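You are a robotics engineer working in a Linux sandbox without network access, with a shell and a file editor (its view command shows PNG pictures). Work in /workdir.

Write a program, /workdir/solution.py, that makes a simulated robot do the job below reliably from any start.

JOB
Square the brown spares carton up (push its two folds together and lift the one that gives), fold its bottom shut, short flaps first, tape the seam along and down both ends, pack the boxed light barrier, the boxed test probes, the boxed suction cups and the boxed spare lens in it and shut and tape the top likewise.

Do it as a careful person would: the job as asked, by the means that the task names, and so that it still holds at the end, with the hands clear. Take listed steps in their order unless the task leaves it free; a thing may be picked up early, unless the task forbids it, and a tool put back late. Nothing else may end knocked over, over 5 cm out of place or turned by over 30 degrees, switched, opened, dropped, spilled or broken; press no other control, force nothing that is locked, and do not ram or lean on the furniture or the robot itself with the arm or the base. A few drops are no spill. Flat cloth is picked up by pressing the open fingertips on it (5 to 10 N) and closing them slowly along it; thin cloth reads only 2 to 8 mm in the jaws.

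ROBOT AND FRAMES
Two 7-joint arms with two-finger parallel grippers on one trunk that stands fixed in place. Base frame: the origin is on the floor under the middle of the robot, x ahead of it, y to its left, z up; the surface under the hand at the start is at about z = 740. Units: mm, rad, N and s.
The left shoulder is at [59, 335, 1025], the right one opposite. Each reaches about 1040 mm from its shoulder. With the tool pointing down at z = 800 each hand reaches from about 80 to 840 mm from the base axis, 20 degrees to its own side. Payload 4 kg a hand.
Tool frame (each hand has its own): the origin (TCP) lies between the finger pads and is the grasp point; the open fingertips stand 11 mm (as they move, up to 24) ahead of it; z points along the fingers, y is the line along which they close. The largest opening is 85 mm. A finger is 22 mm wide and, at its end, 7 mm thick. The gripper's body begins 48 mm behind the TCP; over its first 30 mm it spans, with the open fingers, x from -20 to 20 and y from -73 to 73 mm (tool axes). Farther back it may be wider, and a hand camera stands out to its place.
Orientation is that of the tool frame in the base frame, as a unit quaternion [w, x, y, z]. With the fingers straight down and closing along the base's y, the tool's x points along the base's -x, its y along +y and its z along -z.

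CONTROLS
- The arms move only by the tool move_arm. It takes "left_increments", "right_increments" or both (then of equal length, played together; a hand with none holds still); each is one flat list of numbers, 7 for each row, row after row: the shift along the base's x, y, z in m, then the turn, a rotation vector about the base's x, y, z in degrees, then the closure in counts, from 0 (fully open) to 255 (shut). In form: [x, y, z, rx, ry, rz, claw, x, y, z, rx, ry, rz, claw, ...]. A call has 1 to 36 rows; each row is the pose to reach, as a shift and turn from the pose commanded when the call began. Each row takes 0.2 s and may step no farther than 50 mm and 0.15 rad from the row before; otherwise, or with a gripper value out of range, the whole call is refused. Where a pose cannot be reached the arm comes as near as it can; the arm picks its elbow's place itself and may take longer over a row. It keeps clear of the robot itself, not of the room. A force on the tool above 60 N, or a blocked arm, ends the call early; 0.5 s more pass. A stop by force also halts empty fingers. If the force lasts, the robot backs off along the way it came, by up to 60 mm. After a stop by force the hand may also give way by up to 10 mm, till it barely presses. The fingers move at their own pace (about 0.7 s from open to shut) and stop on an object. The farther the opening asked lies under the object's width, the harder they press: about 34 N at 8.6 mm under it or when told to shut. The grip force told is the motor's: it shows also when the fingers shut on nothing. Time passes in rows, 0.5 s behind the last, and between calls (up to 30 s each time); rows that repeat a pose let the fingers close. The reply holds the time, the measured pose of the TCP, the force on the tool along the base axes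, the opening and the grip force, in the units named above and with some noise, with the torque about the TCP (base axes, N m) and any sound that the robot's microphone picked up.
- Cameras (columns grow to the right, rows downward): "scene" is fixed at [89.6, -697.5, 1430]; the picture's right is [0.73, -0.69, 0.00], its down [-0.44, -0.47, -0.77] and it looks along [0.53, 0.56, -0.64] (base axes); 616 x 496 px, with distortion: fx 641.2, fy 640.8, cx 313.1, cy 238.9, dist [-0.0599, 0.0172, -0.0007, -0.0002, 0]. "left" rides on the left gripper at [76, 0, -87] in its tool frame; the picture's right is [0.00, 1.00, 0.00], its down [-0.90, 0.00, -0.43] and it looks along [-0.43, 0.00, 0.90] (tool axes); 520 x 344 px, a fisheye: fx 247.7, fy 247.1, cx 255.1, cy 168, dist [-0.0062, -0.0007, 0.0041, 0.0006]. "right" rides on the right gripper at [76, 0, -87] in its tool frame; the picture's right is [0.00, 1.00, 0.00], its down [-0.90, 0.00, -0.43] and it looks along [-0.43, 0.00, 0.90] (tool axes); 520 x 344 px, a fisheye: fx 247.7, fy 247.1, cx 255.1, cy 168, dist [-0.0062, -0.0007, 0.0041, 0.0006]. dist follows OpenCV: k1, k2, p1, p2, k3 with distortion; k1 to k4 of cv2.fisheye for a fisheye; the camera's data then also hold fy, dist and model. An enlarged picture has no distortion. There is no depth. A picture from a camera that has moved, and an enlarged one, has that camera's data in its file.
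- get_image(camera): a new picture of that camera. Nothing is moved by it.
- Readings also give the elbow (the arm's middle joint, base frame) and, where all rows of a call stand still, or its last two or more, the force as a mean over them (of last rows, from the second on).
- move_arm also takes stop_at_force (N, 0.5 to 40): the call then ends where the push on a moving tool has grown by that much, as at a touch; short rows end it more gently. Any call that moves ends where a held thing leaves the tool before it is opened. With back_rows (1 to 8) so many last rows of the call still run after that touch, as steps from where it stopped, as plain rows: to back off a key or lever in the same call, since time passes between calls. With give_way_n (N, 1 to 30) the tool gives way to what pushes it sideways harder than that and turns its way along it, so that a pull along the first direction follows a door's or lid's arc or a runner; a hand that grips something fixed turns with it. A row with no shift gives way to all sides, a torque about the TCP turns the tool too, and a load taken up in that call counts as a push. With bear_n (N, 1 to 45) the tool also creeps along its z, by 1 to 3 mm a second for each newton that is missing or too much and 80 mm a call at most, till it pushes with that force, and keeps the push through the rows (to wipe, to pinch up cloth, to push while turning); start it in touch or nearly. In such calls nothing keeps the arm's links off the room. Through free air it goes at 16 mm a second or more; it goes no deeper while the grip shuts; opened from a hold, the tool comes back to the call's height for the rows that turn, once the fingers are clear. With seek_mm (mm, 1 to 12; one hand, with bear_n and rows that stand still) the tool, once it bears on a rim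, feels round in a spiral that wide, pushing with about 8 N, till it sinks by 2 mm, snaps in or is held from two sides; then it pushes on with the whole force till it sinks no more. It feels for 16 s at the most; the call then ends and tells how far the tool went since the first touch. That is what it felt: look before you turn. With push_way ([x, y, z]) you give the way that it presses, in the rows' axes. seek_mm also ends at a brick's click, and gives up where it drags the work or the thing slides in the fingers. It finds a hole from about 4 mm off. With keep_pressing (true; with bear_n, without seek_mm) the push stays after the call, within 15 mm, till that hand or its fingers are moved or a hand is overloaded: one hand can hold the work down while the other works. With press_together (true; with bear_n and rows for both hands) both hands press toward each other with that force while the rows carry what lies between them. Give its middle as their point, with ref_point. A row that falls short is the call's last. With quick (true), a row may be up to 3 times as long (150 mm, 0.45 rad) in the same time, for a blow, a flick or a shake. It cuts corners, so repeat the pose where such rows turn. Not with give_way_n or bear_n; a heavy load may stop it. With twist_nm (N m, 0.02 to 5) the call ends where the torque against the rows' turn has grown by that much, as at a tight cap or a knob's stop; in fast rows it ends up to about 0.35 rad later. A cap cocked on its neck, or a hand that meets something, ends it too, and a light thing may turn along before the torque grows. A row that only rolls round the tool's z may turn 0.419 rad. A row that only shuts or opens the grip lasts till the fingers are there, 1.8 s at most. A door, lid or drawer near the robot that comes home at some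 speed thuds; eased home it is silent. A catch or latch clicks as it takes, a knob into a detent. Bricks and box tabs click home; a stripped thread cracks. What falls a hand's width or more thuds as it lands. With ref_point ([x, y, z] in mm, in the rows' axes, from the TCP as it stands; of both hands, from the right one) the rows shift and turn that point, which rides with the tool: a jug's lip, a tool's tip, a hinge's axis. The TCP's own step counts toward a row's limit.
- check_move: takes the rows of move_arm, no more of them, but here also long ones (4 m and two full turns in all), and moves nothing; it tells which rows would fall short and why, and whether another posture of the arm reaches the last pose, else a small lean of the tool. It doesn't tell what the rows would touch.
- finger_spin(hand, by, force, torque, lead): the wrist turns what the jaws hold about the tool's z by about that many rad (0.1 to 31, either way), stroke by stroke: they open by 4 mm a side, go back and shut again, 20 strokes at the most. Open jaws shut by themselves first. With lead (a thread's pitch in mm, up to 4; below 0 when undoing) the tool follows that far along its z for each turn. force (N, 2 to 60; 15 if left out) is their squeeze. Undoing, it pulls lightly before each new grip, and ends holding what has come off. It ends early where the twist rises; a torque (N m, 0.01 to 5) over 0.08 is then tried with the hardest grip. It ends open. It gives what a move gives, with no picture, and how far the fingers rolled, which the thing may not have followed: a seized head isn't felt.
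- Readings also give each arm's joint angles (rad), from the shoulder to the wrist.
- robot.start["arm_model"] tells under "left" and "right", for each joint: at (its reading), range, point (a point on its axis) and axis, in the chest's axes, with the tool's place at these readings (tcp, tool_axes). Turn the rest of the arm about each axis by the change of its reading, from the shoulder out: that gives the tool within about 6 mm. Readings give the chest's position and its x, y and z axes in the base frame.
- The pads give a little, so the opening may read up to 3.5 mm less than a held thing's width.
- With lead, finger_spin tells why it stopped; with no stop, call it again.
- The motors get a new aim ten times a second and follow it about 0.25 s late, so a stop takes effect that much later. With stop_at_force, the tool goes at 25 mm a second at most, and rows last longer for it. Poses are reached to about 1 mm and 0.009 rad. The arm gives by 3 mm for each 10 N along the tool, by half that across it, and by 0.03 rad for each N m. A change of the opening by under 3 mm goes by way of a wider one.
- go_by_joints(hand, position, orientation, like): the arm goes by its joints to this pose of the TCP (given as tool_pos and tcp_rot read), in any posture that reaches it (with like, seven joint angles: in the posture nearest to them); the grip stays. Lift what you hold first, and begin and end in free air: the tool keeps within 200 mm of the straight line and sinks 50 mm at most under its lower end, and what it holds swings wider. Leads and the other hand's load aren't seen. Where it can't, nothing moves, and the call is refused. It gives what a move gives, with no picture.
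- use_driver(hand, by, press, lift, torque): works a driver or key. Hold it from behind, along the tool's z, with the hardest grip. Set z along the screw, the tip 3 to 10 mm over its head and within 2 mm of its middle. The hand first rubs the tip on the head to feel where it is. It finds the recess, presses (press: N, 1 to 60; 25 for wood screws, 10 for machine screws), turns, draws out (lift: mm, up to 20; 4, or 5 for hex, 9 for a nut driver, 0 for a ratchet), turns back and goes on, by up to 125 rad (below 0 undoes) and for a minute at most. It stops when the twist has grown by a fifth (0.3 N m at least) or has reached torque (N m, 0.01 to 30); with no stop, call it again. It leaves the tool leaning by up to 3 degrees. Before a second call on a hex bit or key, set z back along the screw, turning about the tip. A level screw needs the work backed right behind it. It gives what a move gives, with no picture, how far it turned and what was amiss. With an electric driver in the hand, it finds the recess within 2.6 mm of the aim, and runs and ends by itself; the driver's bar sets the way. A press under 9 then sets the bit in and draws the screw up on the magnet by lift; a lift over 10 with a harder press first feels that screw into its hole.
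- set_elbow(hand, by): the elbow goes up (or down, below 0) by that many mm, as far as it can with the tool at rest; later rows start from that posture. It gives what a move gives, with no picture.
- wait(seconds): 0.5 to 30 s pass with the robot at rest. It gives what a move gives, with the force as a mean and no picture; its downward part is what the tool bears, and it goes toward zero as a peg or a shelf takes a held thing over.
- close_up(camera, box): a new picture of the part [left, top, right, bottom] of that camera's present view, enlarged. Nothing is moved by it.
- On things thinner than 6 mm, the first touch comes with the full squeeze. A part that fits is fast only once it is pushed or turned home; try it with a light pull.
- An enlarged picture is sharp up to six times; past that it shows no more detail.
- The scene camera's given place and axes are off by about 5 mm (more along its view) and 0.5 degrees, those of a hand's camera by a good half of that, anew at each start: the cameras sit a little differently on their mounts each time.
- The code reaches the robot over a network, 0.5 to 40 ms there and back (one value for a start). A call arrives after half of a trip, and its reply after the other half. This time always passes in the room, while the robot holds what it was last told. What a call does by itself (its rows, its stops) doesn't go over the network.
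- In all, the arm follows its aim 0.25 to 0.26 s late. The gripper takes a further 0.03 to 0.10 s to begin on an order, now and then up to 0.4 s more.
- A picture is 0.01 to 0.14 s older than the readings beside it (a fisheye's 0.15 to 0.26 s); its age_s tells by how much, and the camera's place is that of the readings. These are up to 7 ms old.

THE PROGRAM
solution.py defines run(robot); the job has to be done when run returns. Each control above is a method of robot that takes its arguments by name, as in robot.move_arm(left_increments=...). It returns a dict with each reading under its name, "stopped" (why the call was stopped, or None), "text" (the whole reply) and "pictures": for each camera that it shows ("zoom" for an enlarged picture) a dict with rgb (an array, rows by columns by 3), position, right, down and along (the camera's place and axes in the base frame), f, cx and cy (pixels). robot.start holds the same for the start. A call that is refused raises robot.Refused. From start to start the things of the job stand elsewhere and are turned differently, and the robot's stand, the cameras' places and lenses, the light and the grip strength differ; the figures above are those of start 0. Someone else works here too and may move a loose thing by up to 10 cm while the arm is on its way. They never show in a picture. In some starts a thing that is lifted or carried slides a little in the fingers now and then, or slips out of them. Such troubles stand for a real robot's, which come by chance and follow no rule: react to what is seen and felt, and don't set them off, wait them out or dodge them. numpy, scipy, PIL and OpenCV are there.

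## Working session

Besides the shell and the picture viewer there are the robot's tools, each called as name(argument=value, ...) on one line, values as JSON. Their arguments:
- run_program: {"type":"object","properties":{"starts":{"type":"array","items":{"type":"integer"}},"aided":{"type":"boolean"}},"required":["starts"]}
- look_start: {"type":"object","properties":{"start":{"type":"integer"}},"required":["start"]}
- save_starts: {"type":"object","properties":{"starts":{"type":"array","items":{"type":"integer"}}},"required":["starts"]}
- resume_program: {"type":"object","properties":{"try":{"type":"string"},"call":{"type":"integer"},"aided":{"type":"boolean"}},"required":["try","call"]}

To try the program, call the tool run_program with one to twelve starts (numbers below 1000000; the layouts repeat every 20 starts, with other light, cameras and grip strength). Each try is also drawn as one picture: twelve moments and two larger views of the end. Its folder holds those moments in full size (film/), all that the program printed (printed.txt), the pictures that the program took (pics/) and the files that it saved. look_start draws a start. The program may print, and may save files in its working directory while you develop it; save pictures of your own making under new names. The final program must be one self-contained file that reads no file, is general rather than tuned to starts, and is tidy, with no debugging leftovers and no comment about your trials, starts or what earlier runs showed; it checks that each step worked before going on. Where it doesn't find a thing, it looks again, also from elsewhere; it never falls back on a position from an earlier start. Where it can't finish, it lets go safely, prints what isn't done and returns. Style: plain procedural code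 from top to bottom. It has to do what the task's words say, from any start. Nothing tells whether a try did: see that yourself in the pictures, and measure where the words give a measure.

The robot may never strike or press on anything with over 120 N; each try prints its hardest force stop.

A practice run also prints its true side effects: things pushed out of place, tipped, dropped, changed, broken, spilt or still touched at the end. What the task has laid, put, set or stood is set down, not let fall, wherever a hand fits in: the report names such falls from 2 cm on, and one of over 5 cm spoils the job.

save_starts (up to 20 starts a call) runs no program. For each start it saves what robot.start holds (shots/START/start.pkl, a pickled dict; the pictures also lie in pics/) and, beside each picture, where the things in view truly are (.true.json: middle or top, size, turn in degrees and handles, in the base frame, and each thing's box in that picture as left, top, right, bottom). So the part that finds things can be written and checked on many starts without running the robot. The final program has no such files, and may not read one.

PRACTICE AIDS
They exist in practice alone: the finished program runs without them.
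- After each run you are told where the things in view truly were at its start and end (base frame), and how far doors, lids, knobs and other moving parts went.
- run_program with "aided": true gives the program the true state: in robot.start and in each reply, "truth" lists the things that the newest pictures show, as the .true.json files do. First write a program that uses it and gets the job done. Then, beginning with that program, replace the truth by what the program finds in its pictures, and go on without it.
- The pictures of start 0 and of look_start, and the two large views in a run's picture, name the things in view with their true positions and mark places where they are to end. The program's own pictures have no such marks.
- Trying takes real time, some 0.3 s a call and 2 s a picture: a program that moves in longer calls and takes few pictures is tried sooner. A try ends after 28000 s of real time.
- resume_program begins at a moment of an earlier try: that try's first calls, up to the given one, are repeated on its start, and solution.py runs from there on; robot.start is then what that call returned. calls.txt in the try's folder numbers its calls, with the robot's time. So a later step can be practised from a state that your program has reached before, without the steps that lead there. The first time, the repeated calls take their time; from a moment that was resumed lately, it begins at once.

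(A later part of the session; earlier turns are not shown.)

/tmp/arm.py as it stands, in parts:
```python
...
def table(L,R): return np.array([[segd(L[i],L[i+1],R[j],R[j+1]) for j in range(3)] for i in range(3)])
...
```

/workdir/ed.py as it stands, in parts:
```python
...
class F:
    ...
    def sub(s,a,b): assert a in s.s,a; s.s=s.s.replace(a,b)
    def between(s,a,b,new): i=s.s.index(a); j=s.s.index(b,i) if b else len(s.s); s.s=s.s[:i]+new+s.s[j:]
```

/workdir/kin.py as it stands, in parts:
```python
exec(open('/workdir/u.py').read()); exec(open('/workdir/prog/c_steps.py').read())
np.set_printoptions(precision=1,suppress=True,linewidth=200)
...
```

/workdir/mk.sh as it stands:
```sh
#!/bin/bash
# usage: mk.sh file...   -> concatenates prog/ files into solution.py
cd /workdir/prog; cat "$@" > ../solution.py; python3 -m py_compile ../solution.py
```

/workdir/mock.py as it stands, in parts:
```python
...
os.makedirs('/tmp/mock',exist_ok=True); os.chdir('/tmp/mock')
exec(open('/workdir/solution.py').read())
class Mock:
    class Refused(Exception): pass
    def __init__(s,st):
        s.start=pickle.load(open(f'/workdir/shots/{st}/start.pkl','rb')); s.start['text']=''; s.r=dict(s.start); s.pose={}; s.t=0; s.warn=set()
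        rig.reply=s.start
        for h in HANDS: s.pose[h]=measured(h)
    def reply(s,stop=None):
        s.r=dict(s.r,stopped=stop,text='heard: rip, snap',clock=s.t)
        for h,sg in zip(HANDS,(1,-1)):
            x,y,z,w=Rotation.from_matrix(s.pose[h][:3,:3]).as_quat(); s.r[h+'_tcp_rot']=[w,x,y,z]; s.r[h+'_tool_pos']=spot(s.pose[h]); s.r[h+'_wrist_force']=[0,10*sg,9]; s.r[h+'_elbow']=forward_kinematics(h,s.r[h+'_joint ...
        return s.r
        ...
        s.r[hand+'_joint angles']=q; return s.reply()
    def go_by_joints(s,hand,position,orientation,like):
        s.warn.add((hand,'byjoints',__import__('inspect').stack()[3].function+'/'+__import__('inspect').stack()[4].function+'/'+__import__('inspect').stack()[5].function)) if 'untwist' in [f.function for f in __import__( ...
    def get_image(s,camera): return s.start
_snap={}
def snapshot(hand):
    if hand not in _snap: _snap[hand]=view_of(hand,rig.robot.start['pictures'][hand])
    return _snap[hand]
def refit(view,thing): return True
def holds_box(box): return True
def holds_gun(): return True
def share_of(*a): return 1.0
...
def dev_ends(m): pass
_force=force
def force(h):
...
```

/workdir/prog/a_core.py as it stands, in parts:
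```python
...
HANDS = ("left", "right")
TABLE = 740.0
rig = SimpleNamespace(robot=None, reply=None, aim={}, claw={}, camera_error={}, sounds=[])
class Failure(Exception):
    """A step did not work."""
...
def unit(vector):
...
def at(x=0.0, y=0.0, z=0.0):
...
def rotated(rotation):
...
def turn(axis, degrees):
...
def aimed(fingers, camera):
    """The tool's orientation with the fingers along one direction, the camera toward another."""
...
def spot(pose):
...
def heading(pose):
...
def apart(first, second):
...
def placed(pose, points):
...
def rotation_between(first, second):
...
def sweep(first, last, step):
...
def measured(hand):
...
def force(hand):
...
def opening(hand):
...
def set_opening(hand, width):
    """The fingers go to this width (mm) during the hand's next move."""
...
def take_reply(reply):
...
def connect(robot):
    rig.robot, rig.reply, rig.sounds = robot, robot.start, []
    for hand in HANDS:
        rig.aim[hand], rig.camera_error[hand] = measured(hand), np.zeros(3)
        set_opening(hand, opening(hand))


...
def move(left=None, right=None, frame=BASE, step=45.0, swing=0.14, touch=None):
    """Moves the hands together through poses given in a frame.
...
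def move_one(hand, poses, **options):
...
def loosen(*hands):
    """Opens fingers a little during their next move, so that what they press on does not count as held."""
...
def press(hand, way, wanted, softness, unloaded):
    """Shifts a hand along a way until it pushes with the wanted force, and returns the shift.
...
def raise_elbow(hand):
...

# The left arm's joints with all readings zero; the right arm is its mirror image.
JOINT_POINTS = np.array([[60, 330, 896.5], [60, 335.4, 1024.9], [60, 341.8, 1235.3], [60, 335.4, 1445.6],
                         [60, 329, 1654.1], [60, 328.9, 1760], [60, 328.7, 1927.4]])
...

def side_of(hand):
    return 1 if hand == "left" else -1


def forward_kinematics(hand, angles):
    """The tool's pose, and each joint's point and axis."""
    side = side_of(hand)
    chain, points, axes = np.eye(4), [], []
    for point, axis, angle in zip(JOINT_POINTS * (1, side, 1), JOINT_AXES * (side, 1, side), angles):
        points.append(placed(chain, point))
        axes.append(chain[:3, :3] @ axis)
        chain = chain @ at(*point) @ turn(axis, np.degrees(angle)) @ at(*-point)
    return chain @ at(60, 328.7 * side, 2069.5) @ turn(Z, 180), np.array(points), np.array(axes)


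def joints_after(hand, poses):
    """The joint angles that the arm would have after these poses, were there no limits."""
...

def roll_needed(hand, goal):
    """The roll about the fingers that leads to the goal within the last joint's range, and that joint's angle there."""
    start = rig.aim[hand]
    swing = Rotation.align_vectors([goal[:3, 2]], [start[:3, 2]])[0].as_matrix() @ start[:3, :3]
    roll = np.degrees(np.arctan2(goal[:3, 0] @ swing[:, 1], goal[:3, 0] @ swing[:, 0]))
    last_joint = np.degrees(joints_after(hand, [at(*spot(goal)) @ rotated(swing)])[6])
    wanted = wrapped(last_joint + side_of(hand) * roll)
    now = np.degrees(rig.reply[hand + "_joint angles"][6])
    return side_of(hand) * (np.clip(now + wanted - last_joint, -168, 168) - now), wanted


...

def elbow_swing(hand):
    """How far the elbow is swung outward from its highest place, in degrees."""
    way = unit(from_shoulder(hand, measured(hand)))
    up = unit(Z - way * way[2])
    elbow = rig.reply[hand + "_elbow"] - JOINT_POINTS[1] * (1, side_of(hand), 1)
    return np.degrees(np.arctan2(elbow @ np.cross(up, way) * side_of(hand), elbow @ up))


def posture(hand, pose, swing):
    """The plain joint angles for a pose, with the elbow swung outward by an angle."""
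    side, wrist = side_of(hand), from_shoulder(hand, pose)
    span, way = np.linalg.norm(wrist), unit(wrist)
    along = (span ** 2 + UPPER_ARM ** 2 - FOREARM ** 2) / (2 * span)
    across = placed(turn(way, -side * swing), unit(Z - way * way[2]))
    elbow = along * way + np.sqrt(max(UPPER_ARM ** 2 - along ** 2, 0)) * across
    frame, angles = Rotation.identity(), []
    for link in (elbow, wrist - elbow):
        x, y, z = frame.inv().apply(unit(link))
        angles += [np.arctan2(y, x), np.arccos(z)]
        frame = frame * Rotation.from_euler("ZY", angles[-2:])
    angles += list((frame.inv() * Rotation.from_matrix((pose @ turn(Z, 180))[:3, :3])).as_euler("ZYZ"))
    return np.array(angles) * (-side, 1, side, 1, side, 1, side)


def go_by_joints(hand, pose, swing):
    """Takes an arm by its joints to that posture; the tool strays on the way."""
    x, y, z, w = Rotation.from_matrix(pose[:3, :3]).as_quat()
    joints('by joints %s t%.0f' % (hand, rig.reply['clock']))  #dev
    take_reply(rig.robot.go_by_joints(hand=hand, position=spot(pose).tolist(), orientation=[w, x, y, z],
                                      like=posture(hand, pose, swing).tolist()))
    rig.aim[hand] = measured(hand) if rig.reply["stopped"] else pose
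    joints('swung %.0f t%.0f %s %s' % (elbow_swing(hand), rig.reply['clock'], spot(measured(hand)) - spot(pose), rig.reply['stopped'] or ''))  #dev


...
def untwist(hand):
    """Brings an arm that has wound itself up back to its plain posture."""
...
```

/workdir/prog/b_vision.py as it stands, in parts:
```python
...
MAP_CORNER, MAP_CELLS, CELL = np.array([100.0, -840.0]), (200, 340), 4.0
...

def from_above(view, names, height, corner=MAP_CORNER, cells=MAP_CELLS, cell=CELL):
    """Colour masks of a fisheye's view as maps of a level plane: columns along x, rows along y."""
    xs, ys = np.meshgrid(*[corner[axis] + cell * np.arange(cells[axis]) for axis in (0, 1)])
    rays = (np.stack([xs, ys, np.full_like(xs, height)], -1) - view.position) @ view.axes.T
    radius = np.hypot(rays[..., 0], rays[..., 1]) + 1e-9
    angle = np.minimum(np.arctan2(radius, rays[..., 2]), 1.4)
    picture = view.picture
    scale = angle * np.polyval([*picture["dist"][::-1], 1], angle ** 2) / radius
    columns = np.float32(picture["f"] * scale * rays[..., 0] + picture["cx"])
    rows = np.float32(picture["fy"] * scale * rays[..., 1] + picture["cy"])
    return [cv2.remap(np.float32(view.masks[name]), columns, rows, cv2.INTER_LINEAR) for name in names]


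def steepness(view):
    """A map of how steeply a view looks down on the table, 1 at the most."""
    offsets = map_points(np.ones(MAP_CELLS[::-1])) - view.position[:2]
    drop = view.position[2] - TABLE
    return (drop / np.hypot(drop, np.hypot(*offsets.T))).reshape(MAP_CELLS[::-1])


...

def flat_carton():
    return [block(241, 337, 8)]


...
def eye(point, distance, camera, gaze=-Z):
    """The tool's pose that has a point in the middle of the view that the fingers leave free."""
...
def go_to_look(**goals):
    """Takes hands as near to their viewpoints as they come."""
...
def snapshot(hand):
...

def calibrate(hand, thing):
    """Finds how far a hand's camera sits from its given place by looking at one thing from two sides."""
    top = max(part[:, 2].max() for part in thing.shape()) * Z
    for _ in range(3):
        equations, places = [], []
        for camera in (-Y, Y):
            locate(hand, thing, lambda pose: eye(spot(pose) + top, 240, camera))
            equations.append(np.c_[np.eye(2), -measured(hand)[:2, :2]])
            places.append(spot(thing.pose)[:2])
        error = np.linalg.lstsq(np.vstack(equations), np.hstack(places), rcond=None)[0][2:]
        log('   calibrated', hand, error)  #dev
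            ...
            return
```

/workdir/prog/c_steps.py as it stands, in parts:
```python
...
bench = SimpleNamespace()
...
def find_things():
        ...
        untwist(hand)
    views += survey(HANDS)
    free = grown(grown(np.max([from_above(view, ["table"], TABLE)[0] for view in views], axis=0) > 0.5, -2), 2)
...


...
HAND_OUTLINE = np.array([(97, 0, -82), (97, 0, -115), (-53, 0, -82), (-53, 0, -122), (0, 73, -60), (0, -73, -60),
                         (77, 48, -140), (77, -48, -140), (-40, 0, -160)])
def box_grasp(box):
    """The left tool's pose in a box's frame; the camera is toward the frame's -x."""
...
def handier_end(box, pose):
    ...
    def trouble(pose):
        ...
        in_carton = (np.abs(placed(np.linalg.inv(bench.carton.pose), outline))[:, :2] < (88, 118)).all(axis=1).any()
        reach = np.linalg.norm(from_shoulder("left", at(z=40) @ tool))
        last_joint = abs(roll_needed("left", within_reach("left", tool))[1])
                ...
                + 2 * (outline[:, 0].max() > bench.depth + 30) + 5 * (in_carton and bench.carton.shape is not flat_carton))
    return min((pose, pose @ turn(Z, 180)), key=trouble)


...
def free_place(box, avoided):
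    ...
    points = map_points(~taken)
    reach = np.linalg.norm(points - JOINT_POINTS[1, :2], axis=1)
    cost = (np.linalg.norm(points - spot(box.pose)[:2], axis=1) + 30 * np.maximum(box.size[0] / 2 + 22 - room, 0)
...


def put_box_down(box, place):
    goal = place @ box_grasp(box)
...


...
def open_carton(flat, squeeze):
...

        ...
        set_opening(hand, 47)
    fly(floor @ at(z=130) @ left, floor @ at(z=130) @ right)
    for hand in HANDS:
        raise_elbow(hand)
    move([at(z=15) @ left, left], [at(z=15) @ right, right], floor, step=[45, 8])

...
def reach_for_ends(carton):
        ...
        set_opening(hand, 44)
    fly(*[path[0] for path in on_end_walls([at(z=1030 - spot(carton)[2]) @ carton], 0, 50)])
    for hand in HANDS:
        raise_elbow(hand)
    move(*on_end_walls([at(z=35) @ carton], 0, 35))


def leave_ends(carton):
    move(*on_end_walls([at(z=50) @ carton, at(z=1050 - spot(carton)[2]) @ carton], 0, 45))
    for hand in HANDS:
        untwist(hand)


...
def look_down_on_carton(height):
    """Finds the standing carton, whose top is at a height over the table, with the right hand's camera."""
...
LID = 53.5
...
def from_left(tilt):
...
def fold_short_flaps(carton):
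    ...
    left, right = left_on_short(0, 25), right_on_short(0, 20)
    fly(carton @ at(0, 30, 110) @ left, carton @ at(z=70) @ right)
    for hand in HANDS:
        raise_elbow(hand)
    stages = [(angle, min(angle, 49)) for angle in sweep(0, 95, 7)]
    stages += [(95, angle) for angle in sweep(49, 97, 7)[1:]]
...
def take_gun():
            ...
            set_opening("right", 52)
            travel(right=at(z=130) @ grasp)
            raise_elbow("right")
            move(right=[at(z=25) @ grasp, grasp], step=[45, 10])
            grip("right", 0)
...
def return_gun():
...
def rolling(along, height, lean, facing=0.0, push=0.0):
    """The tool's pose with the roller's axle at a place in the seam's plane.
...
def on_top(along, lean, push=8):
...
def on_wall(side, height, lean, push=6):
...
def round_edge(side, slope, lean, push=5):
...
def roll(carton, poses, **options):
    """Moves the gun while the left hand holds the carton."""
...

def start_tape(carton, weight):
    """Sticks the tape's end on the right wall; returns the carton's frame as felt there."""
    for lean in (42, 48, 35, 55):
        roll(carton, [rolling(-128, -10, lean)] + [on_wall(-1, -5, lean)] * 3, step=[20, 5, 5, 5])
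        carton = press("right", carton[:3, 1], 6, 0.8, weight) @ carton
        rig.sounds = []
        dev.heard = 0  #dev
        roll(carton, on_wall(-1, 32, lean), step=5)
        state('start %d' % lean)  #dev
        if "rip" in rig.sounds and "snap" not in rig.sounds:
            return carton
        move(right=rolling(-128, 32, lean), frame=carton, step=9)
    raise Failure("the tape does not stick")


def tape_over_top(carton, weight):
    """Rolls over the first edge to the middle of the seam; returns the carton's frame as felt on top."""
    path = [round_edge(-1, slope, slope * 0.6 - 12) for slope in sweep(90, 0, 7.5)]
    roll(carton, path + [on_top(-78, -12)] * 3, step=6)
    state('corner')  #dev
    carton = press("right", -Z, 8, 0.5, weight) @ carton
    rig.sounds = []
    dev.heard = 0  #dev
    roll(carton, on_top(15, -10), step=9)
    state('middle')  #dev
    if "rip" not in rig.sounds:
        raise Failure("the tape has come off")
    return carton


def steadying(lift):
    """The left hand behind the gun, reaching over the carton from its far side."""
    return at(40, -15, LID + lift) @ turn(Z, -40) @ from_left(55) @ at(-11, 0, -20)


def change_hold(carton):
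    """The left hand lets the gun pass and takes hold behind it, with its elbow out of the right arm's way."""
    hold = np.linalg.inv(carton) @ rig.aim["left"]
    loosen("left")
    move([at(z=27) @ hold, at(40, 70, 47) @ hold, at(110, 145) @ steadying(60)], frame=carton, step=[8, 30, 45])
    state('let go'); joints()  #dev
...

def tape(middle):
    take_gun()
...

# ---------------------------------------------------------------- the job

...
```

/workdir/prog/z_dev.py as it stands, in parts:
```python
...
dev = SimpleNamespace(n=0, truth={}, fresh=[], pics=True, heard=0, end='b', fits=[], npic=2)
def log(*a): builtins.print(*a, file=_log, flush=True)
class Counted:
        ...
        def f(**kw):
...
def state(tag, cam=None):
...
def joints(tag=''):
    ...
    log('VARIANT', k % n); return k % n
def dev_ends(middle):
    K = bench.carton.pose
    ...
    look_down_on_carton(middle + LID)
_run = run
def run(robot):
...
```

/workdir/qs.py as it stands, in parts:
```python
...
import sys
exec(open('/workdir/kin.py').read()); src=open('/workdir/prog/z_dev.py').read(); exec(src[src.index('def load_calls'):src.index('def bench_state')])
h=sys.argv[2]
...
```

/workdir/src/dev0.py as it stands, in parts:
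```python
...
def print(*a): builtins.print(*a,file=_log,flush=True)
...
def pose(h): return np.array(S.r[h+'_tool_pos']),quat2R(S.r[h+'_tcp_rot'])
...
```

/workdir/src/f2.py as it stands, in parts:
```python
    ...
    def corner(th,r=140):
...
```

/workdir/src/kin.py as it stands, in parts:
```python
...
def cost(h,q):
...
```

```bash
cd /workdir && cp -r prog /workdir/prog_055 && python3 - <<'E'
from ed import F
old=open('prog/a_core.py').read()
fk=old[old.index("# The left arm's joints with all"):old.index("def side_of")]+old[old.index("def forward_kinematics"):old.index("def roll_needed")]+old[old.index("def elbow_swing"):old.index("def posture")]
open('fk.py','w').write(fk)
with F('prog/a_core.py') as f:
    f.between("# The left arm's joints with all",None,'''SHOULDER = np.array([60, 335.4, 1024.9])
UPPER_ARM, FOREARM, HAND = 421.0, 314.0, 309.0
JOINT_LIMITS = np.radians([170, 120, 170, 142, 170, 114, 170])


def side_of(hand):
    return 1 if hand == "left" else -1


def from_shoulder(hand, pose):
    """Where the wrist is, seen from the shoulder."""
    return placed(pose, (0, 0, -HAND)) - SHOULDER * (1, side_of(hand), 1)


def posture(hand, pose, swing=0):
    """The plain joint angles for a pose, with the elbow swung outward from its highest place by an angle."""
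    side, wrist = side_of(hand), from_shoulder(hand, pose)
    span, way = np.linalg.norm(wrist), unit(wrist)
    along = (span ** 2 + UPPER_ARM ** 2 - FOREARM ** 2) / (2 * span)
    across = placed(turn(way, -side * swing), unit(Z - way * way[2]))
    elbow = along * way + np.sqrt(max(UPPER_ARM ** 2 - along ** 2, 1)) * across
    frame, angles = Rotation.identity(), []
    for link in (elbow, wrist - elbow):
        x, y, z = frame.inv().apply(unit(link))
        ahead = -1 if not angles and link[:2] @ wrist[:2] < 0 else 1
        angles += [np.arctan2(ahead * y, ahead * x), ahead * np.arccos(z)]
        frame = frame * Rotation.from_euler("ZY", angles[-2:])
    angles += list((frame.inv() * Rotation.from_matrix((pose @ turn(Z, 180))[:3, :3])).as_euler("ZYZ"))
    return np.array(angles) * (-side, 1, side, 1, side, 1, side)


def strain(hand, pose, swing=0):
    """How near a pose takes an arm to one of its limits: 1 at the limit."""
    return max(*np.abs(posture(hand, pose, swing)) / JOINT_LIMITS, np.linalg.norm(from_shoulder(hand, pose)) / 728)


def travel(hand, pose, swing=0):
    """Takes a hand through free air by the arm's joints, so that the arm ends in a plain posture."""
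    x, y, z, w = Rotation.from_matrix(pose[:3, :3]).as_quat()
    for swing in sorted(swing + np.array([0, 15, -15, 30, -30]), key=lambda swing: max(strain(hand, pose, swing), 1))[:3]:
        try:
            take_reply(rig.robot.go_by_joints(hand=hand, position=spot(pose).tolist(), orientation=[w, x, y, z],
                                              like=posture(hand, pose, swing).tolist()))
        except rig.robot.Refused as why:
            log('   REFUSED', hand, swing, why); joints()  #dev
            continue
        dev_travel(hand, pose, swing)  #dev
        if rig.reply["stopped"]:
            rig.aim.update({hand: measured(hand) for hand in HANDS})
            raise Failure(rig.reply["stopped"])
        rig.aim[hand] = pose
        return
    move_one(hand, pose)


def wrist_bend(hand, pose):
    """The least angle between the forearm and the fingers that a pose allows."""
    wrist = from_shoulder(hand, pose)
    span = np.linalg.norm(wrist)
    at_wrist = np.arccos(np.clip((span ** 2 + FOREARM ** 2 - UPPER_ARM ** 2) / (2 * span * FOREARM), -1, 1))
    return np.degrees(np.arccos(wrist @ pose[:3, 2] / span) - at_wrist)


def within_reach(hand, pose):
    """The pose, shifted on its level if the arm would have to stretch, fold or bend too far."""
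    wrist = from_shoulder(hand, pose)
    nearest, farthest = np.sqrt(np.maximum(np.array([275, 722]) ** 2 - wrist[2] ** 2, 1))
    radius = np.hypot(*wrist[:2])
    for allowed in sweep(np.clip(radius, nearest, farthest), nearest, 8):
        shifted = at(*wrist[:2] * (allowed / radius - 1)) @ pose
        if wrist_bend(hand, shifted) < 107:
            break
    return shifted


def aloft(hand, pose):
    """The pose, lifted to where the hand clears everything on the table."""
    return within_reach(hand, at(z=max(1040 - spot(pose)[2], 0)) @ pose)


def fly(left=None, right=None):
    """Takes the hands up, across and down to their goals."""
    goals = {hand: pose for hand, pose in zip(HANDS, (left, right)) if pose is not None}
    far = [hand for hand, goal in goals.items()
           if apart(rig.aim[hand], goal) > 30 or np.linalg.norm(rotation_between(rig.aim[hand], goal)) > 0.5]
    if any(spot(rig.aim[hand])[2] < 1030 for hand in far):
        move(**{hand: aloft(hand, rig.aim[hand]) for hand in far})
    for hand in far:
        travel(hand, aloft(hand, goals[hand]))
    if any(not np.allclose(rig.aim[hand], goal, atol=1e-3) or abs(85 - rig.claw[hand] / 3 - opening(hand)) > 12
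           for hand, goal in goals.items()):
        move(**goals)


PARKING = {"left": at(430, 280, 1120) @ aimed(-Z, Y), "right": at(430, -520, 1120) @ aimed(-Z, X)}


def park(*hands):
    """Takes hands out of the way."""
    fly(**{hand: PARKING[hand] for hand in hands})
''')
with F('prog/z_dev.py') as f:
    f.sub("def dev_ends(middle):","""def dev_travel(hand, pose, swing):
    off = np.degrees(np.array(rig.reply[hand + '_joint angles']) - posture(hand, pose, swing))
    if np.abs(off).max() > 20: joints('OFF LIKE %s %s' % (hand, off.round()))
def dev_ends(middle):""")
with F('prog/c_steps.py') as f:
    f.sub('''    for hand in HANDS:
        untwist(hand)
    views +=''','''    views +=''')
    f.sub('''    fly(floor @ at(z=130) @ left, floor @ at(z=130) @ right)
    for hand in HANDS:
        raise_elbow(hand)
''','''    fly(floor @ at(z=130) @ left, floor @ at(z=130) @ right)
''')
    f.sub('''carton], 0, 50)])
    for hand in HANDS:
        raise_elbow(hand)
''','''carton], 0, 50)])
''')
    f.sub('''carton], 0, 45))
    for hand in HANDS:
        untwist(hand)
''','''carton], 0, 45))
''')
    f.sub('''carton @ at(z=70) @ right)
    for hand in HANDS:
        raise_elbow(hand)
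''','''carton @ at(z=70) @ right)
''')
    f.sub('''            travel(right=at(z=130) @ grasp)
            raise_elbow("right")
''','''            travel("right", at(z=130) @ grasp)
''')
    f.between("        reach = np.linalg.norm(from_shoulder(\"left\", at(z=40) @ tool))","    return min((pose, pose @ turn(Z, 180)), key=trouble)",'''        effort = max(strain("left", at(z=lift) @ tool) for lift in (0, 50))
        return (2 * effort + 3 * (effort > 1) + 2 * (outline[:, 0].max() > bench.depth + 30)
                + 5 * (in_carton and bench.carton.shape is not flat_carton))
''')
    f.between("    reach = np.linalg.norm(points - JOINT_POINTS","def put_box_down",'''    cost = np.linalg.norm(points - spot(box.pose)[:2], axis=1) + 30 * np.maximum(box.size[0] / 2 + 22 - room, 0)
    for index in cost.argsort():
        for yaw in (0, 20, -20, 40, -40):
            place = at(*points[index], TABLE) @ turn(Z, heading(box.pose) + yaw)
            if all(strain("left", at(z=lift) @ place @ box_grasp(box)) < 0.97 for lift in (0, 50)):
                log('   room', room[index], points[index], yaw)  #dev
                return place
    raise Failure(f"there is no room for the {box.name}")


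''')
    f.between("def start_tape(","def tape(middle):",'''def start_tape(carton, weight):
    """Sticks the tape's end on the right wall; returns the carton's frame as felt there."""
    for lean in (42, 48, 35, 55):
        roll(carton, [rolling(-128, -10, lean)] + [on_wall(-1, -5, lean)] * 3, step=[20, 5, 5, 5])
        carton = press("right", carton[:3, 1], 6, 0.8, weight) @ carton
        rig.sounds = []
        dev.heard = 0  #dev
        roll(carton, on_wall(-1, 32, lean), step=5)
        state('start %d' % lean)  #dev
        if "rip" in rig.sounds and "snap" not in rig.sounds:
            return carton
        move(right=rolling(-128, 32, lean), frame=carton, step=9)
    raise Failure("the tape does not stick")


def tape_over_top(carton, weight):
    """Rolls over the first edge to the middle of the seam; returns the carton's frame as felt on top."""
    path = [round_edge(-1, slope, slope * 0.6 - 12) for slope in sweep(90, 0, 7.5)]
    roll(carton, path + [on_top(-78, -12)] * 3, step=6)
    state('corner')  #dev
    carton = press("right", -Z, 8, 0.5, weight) @ carton
    rig.sounds = []
    dev.heard = 0  #dev
    roll(carton, on_top(15, -10), step=9)
    state('middle')  #dev
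    if "rip" not in rig.sounds:
        raise Failure("the tape has come off")
    raise_elbow("right")
    joints('middle')  #dev
    return carton


def steadying(lift):
    """The left hand behind the gun, reaching over the carton from its far side."""
    return at(40, -15, LID + lift) @ turn(Z, -40) @ from_left(55) @ at(-11, 0, -20)


def change_hold(carton, felt):
    """The left hand lets the gun pass and takes hold behind it, with its elbow out of the right arm's way."""
    hold = np.linalg.inv(carton) @ rig.aim["left"]
    loosen("left")
    move([at(z=33) @ hold, at(40, 70, 53) @ hold, at(110, 145) @ steadying(60)], frame=carton, step=[8, 30, 45])
    set_opening("left", 56)
    travel("left", rig.aim["left"], 55)
    move(right=on_top(80, -30), frame=felt, step=9)
    state('alone')  #dev
    move([steadying(25), steadying(-20)], frame=carton, step=[45, 7])
    raise_elbow("right")
    state('steady'); joints()  #dev


def tape_last_wall(carton, weight):
    """Rolls over the last edge and down the left wall, and tears the tape off there."""
    path = [round_edge(1, slope, -30 - slope / 4) for slope in sweep(0, 90, 10)]
    roll(carton, path + [on_wall(1, 35, -53)] * 3, step=5)
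    state('edge')  #dev
    carton = press("right", -carton[:3, 1], 6.5, 0.9, weight) @ carton
    roll(carton, on_wall(1, -10, -53, 6.5), step=5)
    state('last wall')  #dev
    roll(carton, [rolling(150, -5, -50), rolling(175, 50, -25), rolling(175, 140, -20)], step=[9, 20, 20])
    state('torn')  #dev


def run_tape(carton):
    """Runs one strip up the right end, along the seam and down the left end, while the left hand holds the flaps."""
    move(right=rolling(-190, 90, 42), frame=carton)
    travel("right", rig.aim["right"], 8)
    move([at(z=-6) @ np.linalg.inv(carton) @ rig.aim["left"]], [rolling(-135, -10, 42)] * 4, carton)
    weight = force("right")
    felt = tape_over_top(start_tape(carton, weight), weight)
    log('   felt', spot(felt) - spot(carton), weight)  #dev
    change_hold(carton, felt)
    tape_last_wall(felt, weight)
    loosen("left")
    move([steadying(25), at(110, 245) @ steadying(200)], frame=carton, step=[8, 45])
    state('free', 'scene')  #dev
    for along, lean in ((0, 0), (-190, 40)):
        move(right=rolling(along, 140, lean), frame=carton)
        raise_elbow("right")
    joints('raised')  #dev


''')
    f.between("def tape(middle):","# ---------------------------------------------------------------- the job",'''def is_taped(middle):
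    """Looks at the carton from both ends: the strip has to show all along the seam and down each end."""
    look_down_on_carton(middle + LID)
    carton = bench.carton.pose @ at(z=middle)
    seam = [(0, along, LID) for along in range(-90, 100, 15)]
    on_seam, on_ends = [], []
    for hand in ("right", "left"):
        side = side_of(hand)
        set_opening(hand, 85)
        go_to_look(**{hand: carton @ eye((0, side * 103, 30), 240, side * Y, (0, -side, -1))})
        view = snapshot(hand)
        on_seam.append(tape_contrast(view, carton, seam))
        on_ends.append(tape_contrast(view, carton, [(0, side * 103, LID - depth) for depth in (12, 22, 32)]))
        log('   tape', hand, (on_seam[-1] * 100).round().astype(int), (tape_contrast(view, carton, [(0, side * 103, LID - depth) for depth in range(10, 90, 10)]) * 100).round().astype(int))  #dev
        park(hand)
    return min(np.max(on_seam, axis=0).min(), np.min(on_ends)) > 0.15


def tape(middle):
    take_gun()
    run_tape(bench.carton.pose @ at(z=middle))
    return_gun()
    park("left", "right")
    log('   TAPED', is_taped(middle))  #dev


''')
with F('prog/b_vision.py') as f:
    f.between("def from_above(","def steepness",'''def sampled(view, layers, points):
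    """What some layers of a fisheye's picture show at a grid of points in space."""
    rays = (points - view.position) @ view.axes.T
    radius = np.hypot(rays[..., 0], rays[..., 1]) + 1e-9
    angle = np.minimum(np.arctan2(radius, rays[..., 2]), 1.4)
    picture = view.picture
    scale = angle * np.polyval([*picture["dist"][::-1], 1], angle ** 2) / radius
    columns = np.float32(picture["f"] * scale * rays[..., 0] + picture["cx"])
    rows = np.float32(picture["fy"] * scale * rays[..., 1] + picture["cy"])
    return [cv2.remap(np.float32(layer), columns, rows, cv2.INTER_LINEAR) for layer in layers]


def from_above(view, names, height, corner=MAP_CORNER, cells=MAP_CELLS, cell=CELL):
    """Colour masks of a view as maps of a level plane: columns along x, rows along y."""
    xs, ys = np.meshgrid(*[corner[axis] + cell * np.arange(cells[axis]) for axis in (0, 1)])
    return sampled(view, [view.masks[name] for name in names], np.stack([xs, ys, np.full_like(xs, height)], -1))


''')
    f.sub('''def flat_carton():''','''def tape_contrast(view, carton, points):
    """How much more orange the carton is at some points of its middle plane than to both sides of them."""
    across = np.array([-8, 0, 8, -52, -44, 44, 52])
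    grid = placed(carton, np.array(points, float)[:, None] + across[:, None] * X)
    red, _, blue = np.log(np.array(sampled(view, view.picture["rgb"].transpose(2, 0, 1), grid)) + 4)
    return np.median((red - blue)[:, :3], axis=1) - np.median((red - blue)[:, 3:], axis=1)


def flat_carton():''')
with F('mock.py') as f:
    f.sub("exec(open('/workdir/solution.py').read())","exec(open('/workdir/solution.py').read()); exec(open('/workdir/fk.py').read())")
    f.between("    def go_by_joints(","    def get_image",'''    def go_by_joints(s,hand,position,orientation,like):
        fn=caller(); q0=np.array(s.r[hand+'_joint angles']); a=at(*position)@rotated(Rotation.from_quat([*orientation[1:],orientation[0]]).as_matrix())
        s.r[hand+'_joint angles']=np.array(like,float); rig.reply=s.r; keep=rig.aim[hand]; rig.aim[hand]=forward_kinematics(hand,like)[0]; q1=joints_after(hand,[a]); rig.aim[hand]=keep
        T=[forward_kinematics(hand,q0+(q1-q0)*u)[0] for u in np.linspace(0,1,15)]; low=[placed(t,np.r_[HAND_OUTLINE,[(0,50,20),(0,-50,20)]])[:,2].min() for t in T]
        A,B=spot(T[0]),spot(T[-1]); dev_=max(np.linalg.norm(spot(t)-A-(B-A)*np.clip((spot(t)-A)@(B-A)/max((B-A)@(B-A),1e-6),0,1)) for t in T); sink=min(A[2],B[2])-min(spot(t)[2] for t in T)
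        if sink>25 or dev_>120: s.warn.add((hand,'path sink %d low %d dev %d'%(sink,min(low),dev_),fn))
        if (np.abs(q1)>JOINT_LIMITS+.05).any(): s.warn.add((hand,'limit %s'%np.degrees(q1).round().astype(int),fn))
        if os.environ.get('V') and hand in os.environ['V']: print(fn,hand[0],'JOINTS',np.degrees(q1).round().astype(int),'dq %.0f sink %.0f dev %.0f'%(np.degrees(np.abs(q1-q0).max()),sink,dev_))
        s.t+=.7+np.degrees(np.abs(q1-q0).max())/20; s.r[hand+'_joint angles']=q1; s.pose[hand]=a; return s.reply()
''')
    f.sub("class Mock:","""def caller():
    import inspect
    return [f.function for f in inspect.stack() if f.function not in('caller','go_by_joints','move_arm','f','send_rows','move','travel','fly','move_one','go_to_look','locate','roll','grip','press')][0]
class Mock:""")
    f.between("_force=force","def calibrate","")
with F('kin.py') as f:
    f.sub("exec(open('/workdir/prog/c_steps.py').read())","exec(open('/workdir/prog/c_steps.py').read()); exec(open('/workdir/fk.py').read())")
with F('prog/z_dev.py') as f:
    f.between("def dev_ends(middle):","_run = run","")
E
./mk.sh a_core.py b_vision.py c_steps.py z_dev.py; time python3 mock.py 0 1 2 3 4 5 6 7 8 9
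```

```text
Stopped: the tape does not stick. Not done: tape the bottom, turn the carton over, pack the boxes, fold the top shut, tape the top.
0 t344 #142 
Stopped: the tape does not stick. Not done: tape the bottom, turn the carton over, pack the boxes, fold the top shut, tape the top.
1 t326 #132 
Stopped: the tape does not stick. Not done: tape the bottom, turn the carton over, pack the boxes, fold the top shut, tape the top.
2 t292 #114 r path sink 31 low 1071 dev 31 survey
Stopped: the tape does not stick. Not done: tape the bottom, turn the carton over, pack the boxes, fold the top shut, tape the top.
3 t318 #125 
Stopped: the tape does not stick. Not done: tape the bottom, turn the carton over, pack the boxes, fold the top shut, tape the top.
4 t312 #121 l J7 put_box_down; l J7 release_box; l J7 take_box; l path sink 31 low 986 dev 38 take_box
Stopped: the tape does not stick. Not done: tape the bottom, turn the carton over, pack the boxes, fold the top shut, tape the top.
5 t311 #121 r path sink 38 low 1063 dev 38 survey
Stopped: the tape does not stick. Not done: tape the bottom, turn the carton over, pack the boxes, fold the top shut, tape the top.
6 t334 #127 r path sink 41 low 1059 dev 41 survey
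Stopped: the tape does not stick. Not done: tape the bottom, turn the carton over, pack the boxes, fold the top shut, tape the top.
7 t302 #125 
Stopped: the tape does not stick. Not done: tape the bottom, turn the carton over, pack the boxes, fold the top shut, tape the top.
8 t362 #156 r path sink 34 low 1067 dev 34 survey
Stopped: the tape does not stick. Not done: tape the bottom, turn the carton over, pack the boxes, fold the top shut, tape the top.
9 t368 #149 r path sink 28 low 1076 dev 30 survey
real	0m16.965s
user	0m16.826s
sys	0m0.192s
```

```bash
cd /workdir && sed -i "s/text='heard: rip, snap'/text='heard: rip'/" mock.py && (python3 mock.py 0 1 2 3 4 5 6 7 8 9 > /tmp/m0.txt & python3 mock.py 10 11 12 13 14 15 16 17 18 19 > /tmp/m1.txt; wait); cat /tmp/m0.txt /tmp/m1.txt | grep -v "^The carton"; V=right python3 mock.py 2 | grep JOINTS
```

```text
0 t811 #327 l path sink 30 low 1064 dev 50 park; r path sink 29 low 985 dev 36 look_at_gun
1 t790 #317 l path sink 30 low 1064 dev 50 park; l path sink 43 low 931 dev 414 change_hold; r path sink 28 low 985 dev 30 look_at_gun
2 t751 #299 l path sink 30 low 1064 dev 50 park; r path sink 27 low 986 dev 31 look_at_gun; r path sink 31 low 1071 dev 31 survey
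3 t797 #310 l path sink 30 low 1064 dev 50 park; r path sink 30 low 985 dev 37 look_at_gun
4 t774 #306 l J7 put_box_down; l J7 release_box; l J7 take_box; l path sink 30 low 1064 dev 50 park; l path sink 31 low 986 dev 38 take_box; r path sink 29 low 985 dev 35 look_at_gun
5 t768 #306 l path sink 30 low 1064 dev 50 park; r path sink 30 low 985 dev 37 look_at_gun; r path sink 38 low 1063 dev 38 survey
6 t811 #312 l path sink 26 low 989 dev 42 lower_into_carton; l path sink 28 low 987 dev 29 lower_into_carton; l path sink 30 low 1064 dev 50 park; r path sink 30 low 985 dev 37 look_at_gun; r path sink 41 low 1059 dev 41 survey
7 t798 #310 l path sink 30 low 1064 dev 50 park; l path sink 31 low 984 dev 33 lower_into_carton; l path sink 43 low 931 dev 414 change_hold; r path sink 28 low 985 dev 30 look_at_gun
8 t839 #341 l path sink 30 low 1064 dev 50 park; r path sink 29 low 985 dev 36 look_at_gun; r path sink 34 low 1067 dev 34 survey
9 t839 #334 l path sink 27 low 988 dev 39 lower_into_carton; l path sink 30 low 1064 dev 50 park; l path sink 43 low 931 dev 414 change_hold; r J3 return_gun; r path sink 28 low 1076 dev 30 survey; r path sink 28 low 984 dev 31 look_at_gun
10 t780 #306 l path sink 27 low 988 dev 31 lower_into_carton; l path sink 30 low 1064 dev 50 park; r path sink 29 low 986 dev 36 look_at_gun; r path sink 35 low 1066 dev 35 survey
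11 t777 #308 l path sink 25 low 993 dev 26 lower_into_carton; l path sink 30 low 1064 dev 50 park; r path sink 29 low 985 dev 35 look_at_gun; r path sink 36 low 1065 dev 37 survey
12 t794 #317 l path sink 30 low 1064 dev 50 park; l path sink 43 low 931 dev 414 change_hold; r path sink 29 low 984 dev 33 look_at_gun
13 t885 #349 l path sink 29 low 1064 dev 58 park; r path sink 31 low 984 dev 37 look_at_gun; r path sink 32 low 984 dev 38 look_at_gun; r path sink 56 low 965 dev 397 park
14 t892 #349 l near carry; l path sink 0 low 1029 dev 190 look_into_carton; l path sink 32 low 1060 dev 61 park; r path sink 31 low 984 dev 37 look_at_gun; r path sink 49 low 951 dev 258 look_at_gun; r path sink 53 low 968 dev 392 park
15 t800 #317 l path sink 30 low 1064 dev 50 park; l path sink 43 low 931 dev 414 change_hold; r path sink 30 low 985 dev 35 look_at_gun
16 t754 #294 l path sink 30 low 1064 dev 50 park; r path sink 29 low 986 dev 36 look_at_gun
17 t831 #323 l path sink 27 low 988 dev 31 lower_into_carton; l path sink 30 low 1064 dev 50 park; r path sink 30 low 985 dev 37 look_at_gun
18 t784 #317 l path sink 30 low 1064 dev 50 park; l path sink 43 low 931 dev 414 change_hold; r J3 return_gun; r path sink 28 low 984 dev 31 look_at_gun
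19 t888 #357 l path sink 30 low 1064 dev 50 park; l path sink 33 low 982 dev 42 slide; r path sink 30 low 985 dev 36 look_at_gun
survey r JOINTS [-12   3   1  88   0  89  12] dq 131 sink 31 dev 31
survey r JOINTS [-11   5   0  92  -6  59  14] dq 30 sink 7 dev 7
calibrate r JOINTS [ -9  18   0  87  12  73 -84] dq 98 sink 0 dev 6
calibrate r JOINTS [-35  31   0  67  -9  89 126] dq 210 sink 4 dev 4
calibrate r JOINTS [-8 18  0 89 20 71 92] dq 34 sink 8 dev 9
look_at_flat r JOINTS [ 13   8   0 100   3  61 -14] dq 106 sink 3 dev 15
park r JOINTS [-27  14   0  77   0  89  27] dq 41 sink 0 dev 27
look_at_flat r JOINTS [ 13   8   0 100   3  61 -14] dq 41 sink 0 dev 27
slide r JOINTS [-2 23  0 79  0 78  3] dq 21 sink 0 dev 5
look_at_flat r JOINTS [ 21   2   1 107   5  60 -22] dq 20 sink 0 dev 5
open_carton r JOINTS [ -6  15   0  91   8  74 -86] dq 64 sink 0 dev 14
reach_for_ends r JOINTS [-29  27   0  90 -38  90 -51] dq 62 sink 5 dev 13
look_down_on_carton r JOINTS [ 24  -2   1  97   3  74 -14] dq 59 sink 1 dev 26
fold_short_flaps r JOINTS [ 9 13  0 93  0 75  2] dq 16 sink 0 dev 5
park r JOINTS [-27  14   0  77   0  89  27] dq 41 sink 0 dev 32
look_at_gun r JOINTS [-11  11   0  96  11  69 -72] dq 100 sink 0 dev 3
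take_gun r JOINTS [-55  23   0 131 -83  38 -41] dq 97 sink 11 dev 64
run_tape r JOINTS [-68  28 -16  96 -55  74  69] dq 5 sink 0 dev 0
look_at_gun r JOINTS [-11  11   0  96  11  69 -72] dq 152 sink 2 dev 20
park r JOINTS [-27  14   0  77   0  89  27] dq 100 sink 0 dev 3
look_down_on_carton r JOINTS [ 24   0   1 108   3  62 -15] dq 51 sink 0 dev 39
is_taped r JOINTS [-23  27   0  83 -28  91 -52] dq 47 sink 6 dev 11
park r JOINTS [-27  14   0  77   0  89  27] dq 79 sink 0 dev 9
look_down_on_carton r JOINTS [ 24   0   1 108   3  62 -15] dq 51 sink 0 dev 39
reach_for_ends r JOINTS [-28  33   0  79 -34  98 -47] dq 52 sink 12 dev 18
park r JOINTS [-27  14   0  77   0  89  27] dq 85 sink 3 dev 21
look_down_on_carton r JOINTS [ 24   0   1 108   3  62 -15] dq 51 sink 0 dev 39
fold_short_flaps r JOINTS [ 9 13  0 93  0 74  2] dq 16 sink 0 dev 4
park r JOINTS [-27  14   0  77   0  89  27] dq 42 sink 0 dev 34
look_at_gun r JOINTS [-11  11   0  96  11  69 -72] dq 100 sink 0 dev 3
take_gun r JOINTS [-55  23   0 131 -83  38 -41] dq 97 sink 11 dev 64
run_tape r JOINTS [-67  33 -14 101 -58  69  79] dq 2 sink 0 dev 0
look_at_gun r JOINTS [-11  11   0  96  11  69 -72] dq 62 sink 27 dev 32
park r JOINTS [-27  14   0  77   0  89  27] dq 100 sink 0 dev 3
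look_down_on_carton r JOINTS [ 24   0   1 109   3  60 -15] dq 51 sink 0 dev 40
is_taped r JOINTS [-23  27   0  83 -28  91 -52] dq 47 sink 11 dev 11
park r JOINTS [-27  14   0  77   0  89  27] dq 80 sink 0 dev 9
```

```bash
cd /workdir && V=left python3 mock.py 1 | grep -E "fold_|shut|change_hold" | awk '{c=$1; if (c!=p || NR%1==0) print; p=c}' | tail -24; echo; V=right python3 mock.py 13 | grep -B14 -E "dev 397" ; echo;  V=right python3 mock.py 9 | grep -E "run_tape|return_gun|tape_last|change_hold" | tail -22
```

```text
fold_long_flaps l [ -16   67  -56  122 -131   39   62]
fold_long_flaps l [ -16   67  -56  122 -131   39   62]
fold_long_flaps l [ -27   67  -58  128 -123   35   57]
fold_long_flaps l [  -8   49  -57  117 -146    8   21]
change_hold l [  -6   80  -97   45 -146  -89   75]
change_hold l JOINTS [ -4  68 -60  45  -2  85 -89] dq 175 sink 44 dev 414
change_hold l [  8  71 -58  58  -1  61 -93]
fold_short_flaps l JOINTS [ 12  21   0 130 -99  62 -31] dq 99 sink 0 dev 55
fold_short_flaps l [  12   25    0  131 -102   63  -25]
fold_short_flaps l [  25   53   -3  124 -126   66   -1]
fold_short_flaps l [  17   45    0  131 -116   68   -3]
shut l [  36   14    7  101  -37   48 -108]
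fold_long_flaps l [   8   58  -12  113 -112   68   -5]
fold_long_flaps l [   8   58  -12  113 -112   68   -5]
fold_long_flaps l [  19   63   -5  124 -128   85   60]
fold_long_flaps l [  14   59   -8  121 -124   78   38]
fold_long_flaps l [  14   59   -8  121 -124   78   38]
fold_long_flaps l [   8   58   -5  127 -116   81   38]
fold_long_flaps l [  23   43   -9  120 -118   40  -15]
change_hold l [ 10  62  -6  51 -46  89 -63]
change_hold l JOINTS [ -5  73 -59  49   0  79 -85] dq 53 sink 19 dev 28
change_hold l [  8  77 -57  59   0  57 -88]
The carton is packed, shut and taped.
1 t790 #317 l path sink 30 low 1064 dev 50 park; l path sink 43 low 931 dev 414 change_hold; r path sink 28 low 985 dev 30 look_at_gun

drag_gun r [ -8  22   9 124  -6  34  31]
look_at_gun r [ -5   4  11 103  -1  72  26]
look_at_gun r JOINTS [ 10   4   0 105  12  72 -93] dq 119 sink 2 dev 2
look_at_gun r [ 10  12   1 118  15  51 -99]
park r [ 10   4   0 105  12  72 -93]
park r JOINTS [-27  14   0  77   0  89  27] dq 121 sink 0 dev 16
look_down_on_carton r JOINTS [ 35   5   0 104   5  61 -27] dq 62 sink 0 dev 55
look_down_on_carton r [ 35   8   0 111   6  50 -28]
is_taped r [ 35   5   0 104   5  61 -27]
is_taped r JOINTS [-14  24   0  87 -30  85 -58] dq 50 sink 17 dev 17
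is_taped r [-15  28   0  95 -31  74 -52]
park r [-14  24   0  87 -30  85 -58]
park r JOINTS [-27  14   0  77   0  89  27] dq 86 sink 0 dev 15
The carton is packed, shut and taped.
13 t885 #349 l path sink 29 low 1064 dev 58 park; r path sink 31 low 984 dev 37 look_at_gun; r path sink 32 low 984 dev 38 look_at_gun; r path sink 56 low 965 dev 397 park

tape_last_wall r [ 38  17 -47  86  63  88 -71]
run_tape r [ 19 -19  -1 112  12  40 -16]
run_tape r [ 77 -42 101  94 -18  58  34]
return_gun r [ 94 -45 163 122 -74  31 -25]
return_gun r [ 93 -51 162 122 -80  29 -16]
return_gun r [ 93 -51 162 122 -80  29 -16]
return_gun r [ 96 -30 167 120 -59  42 -48]
run_tape r [-72  35 -22 101 -54  66  76]
run_tape r JOINTS [-67  33 -14 101 -58  69  79] dq 8 sink 1 dev 1
run_tape r [-66  42 -17 115 -66  55  98]
change_hold r [ -68  -29 -118  111   40   42  -62]
tape_last_wall r [ -86  -47 -152   91   49   68  -65]
tape_last_wall r [ -86  -47 -152   91   49   68  -65]
tape_last_wall r [ -86  -52 -152   92   49   65  -70]
tape_last_wall r [ -86  -16 -149   96   47   61  -66]
run_tape r [ -93   25 -136  122   60   45  -62]
run_tape r [ -97   72 -103   98   32   53   -3]
return_gun r [-78  44 -10 122 -80  35 -24]
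return_gun r [-78  50 -11 121 -86  34 -15]
return_gun r [-78  50 -11 121 -86  34 -15]
return_gun r [-75  30  -6 119 -64  44 -47]
9 t839 #334 l path sink 27 low 988 dev 39 lower_into_carton; l path sink 30 low 1064 dev 50 park; l path sink 43 low 931 dev 414 change_hold; r J3 return_gun; r path sink 28 low 1076 dev 30 survey; r path sink 28 low 984 dev 31 look_at_gun
```

```bash
cd /workdir && V=left python3 mock.py 1 | grep -E "fold_|shut|change_hold|leave|reach_for|square" | head -24; echo; V=right python3 mock.py 13 | grep -B16 -E "JOINTS.*dev 397" ; echo;  V=right python3 mock.py 9 | grep -E "run_tape|return_gun|tape_|change_hold" | head -14
```

```text
square_up l [ -22   24  -46   95  -18   57 -101]
square_up l JOINTS [  40   32    0   59  -14   78 -128] dq 62 sink 0 dev 26
reach_for_ends l JOINTS [ 19  22   0  97 -53  57 -80] dq 49 sink 0 dev 14
reach_for_ends l [ 19  23   0  98 -53  56 -79]
reach_for_ends l [ 15  42  -8 108 -74  38 -47]
leave_ends l [ -32   42  -91  108 -147  -33   15]
fold_short_flaps l [ -42   54  -93  125 -141   -2   19]
fold_short_flaps l [  -9   60  -56  123 -144   28   31]
fold_short_flaps l [ -26   56  -66  129 -138   20   27]
shut l [ -21   36  -89   90 -152  -56   14]
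fold_long_flaps l [ -25   81  -76  113 -129   10   35]
fold_long_flaps l [ -25   81  -76  113 -129   10   35]
fold_long_flaps l [ -11   66  -48  126 -133   51   81]
fold_long_flaps l [ -16   67  -56  122 -131   39   62]
fold_long_flaps l [ -16   67  -56  122 -131   39   62]
fold_long_flaps l [ -27   67  -58  128 -123   35   57]
fold_long_flaps l [  -8   49  -57  117 -146    8   21]
change_hold l [  -6   80  -97   45 -146  -89   75]
change_hold l JOINTS [ -4  68 -60  45  -2  85 -89] dq 175 sink 44 dev 414
change_hold l [  8  71 -58  58  -1  61 -93]
reach_for_ends l JOINTS [ 22  12   0 112 -58  45 -83] dq 58 sink 0 dev 8
reach_for_ends l [ 22  12   0 113 -59  44 -82]
reach_for_ends l [ 19  29  -6 122 -89  33 -44]
leave_ends l [  0  13 -28 109 -48  41 -93]


run_tape r [-72  28 -21  96 -54  73  67]
run_tape r JOINTS [-68  28 -16  96 -55  74  69] dq 5 sink 0 dev 0
run_tape r [-67  33 -18 113 -62  60  87]
tape_over_top r [-60 -25 -39 124 -54  39  63]
tape_over_top r [-61 -33 -45 124 -53  38  57]
tape_over_top r [-61 -43 -51 120 -54  45  43]
change_hold r [ 25  25 -64 104  74  92 -83]
tape_last_wall r [ 59  44 -36  87  77 106 -75]
tape_last_wall r [ 59  44 -36  87  77 106 -75]
tape_last_wall r [ 60  48 -35  90  77 104 -81]
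tape_last_wall r [ 38  17 -47  86  63  88 -71]
run_tape r [ 19 -19  -1 112  12  40 -16]
run_tape r [ 77 -42 101  94 -18  58  34]
return_gun r [ 94 -45 163 122 -74  31 -25]
```

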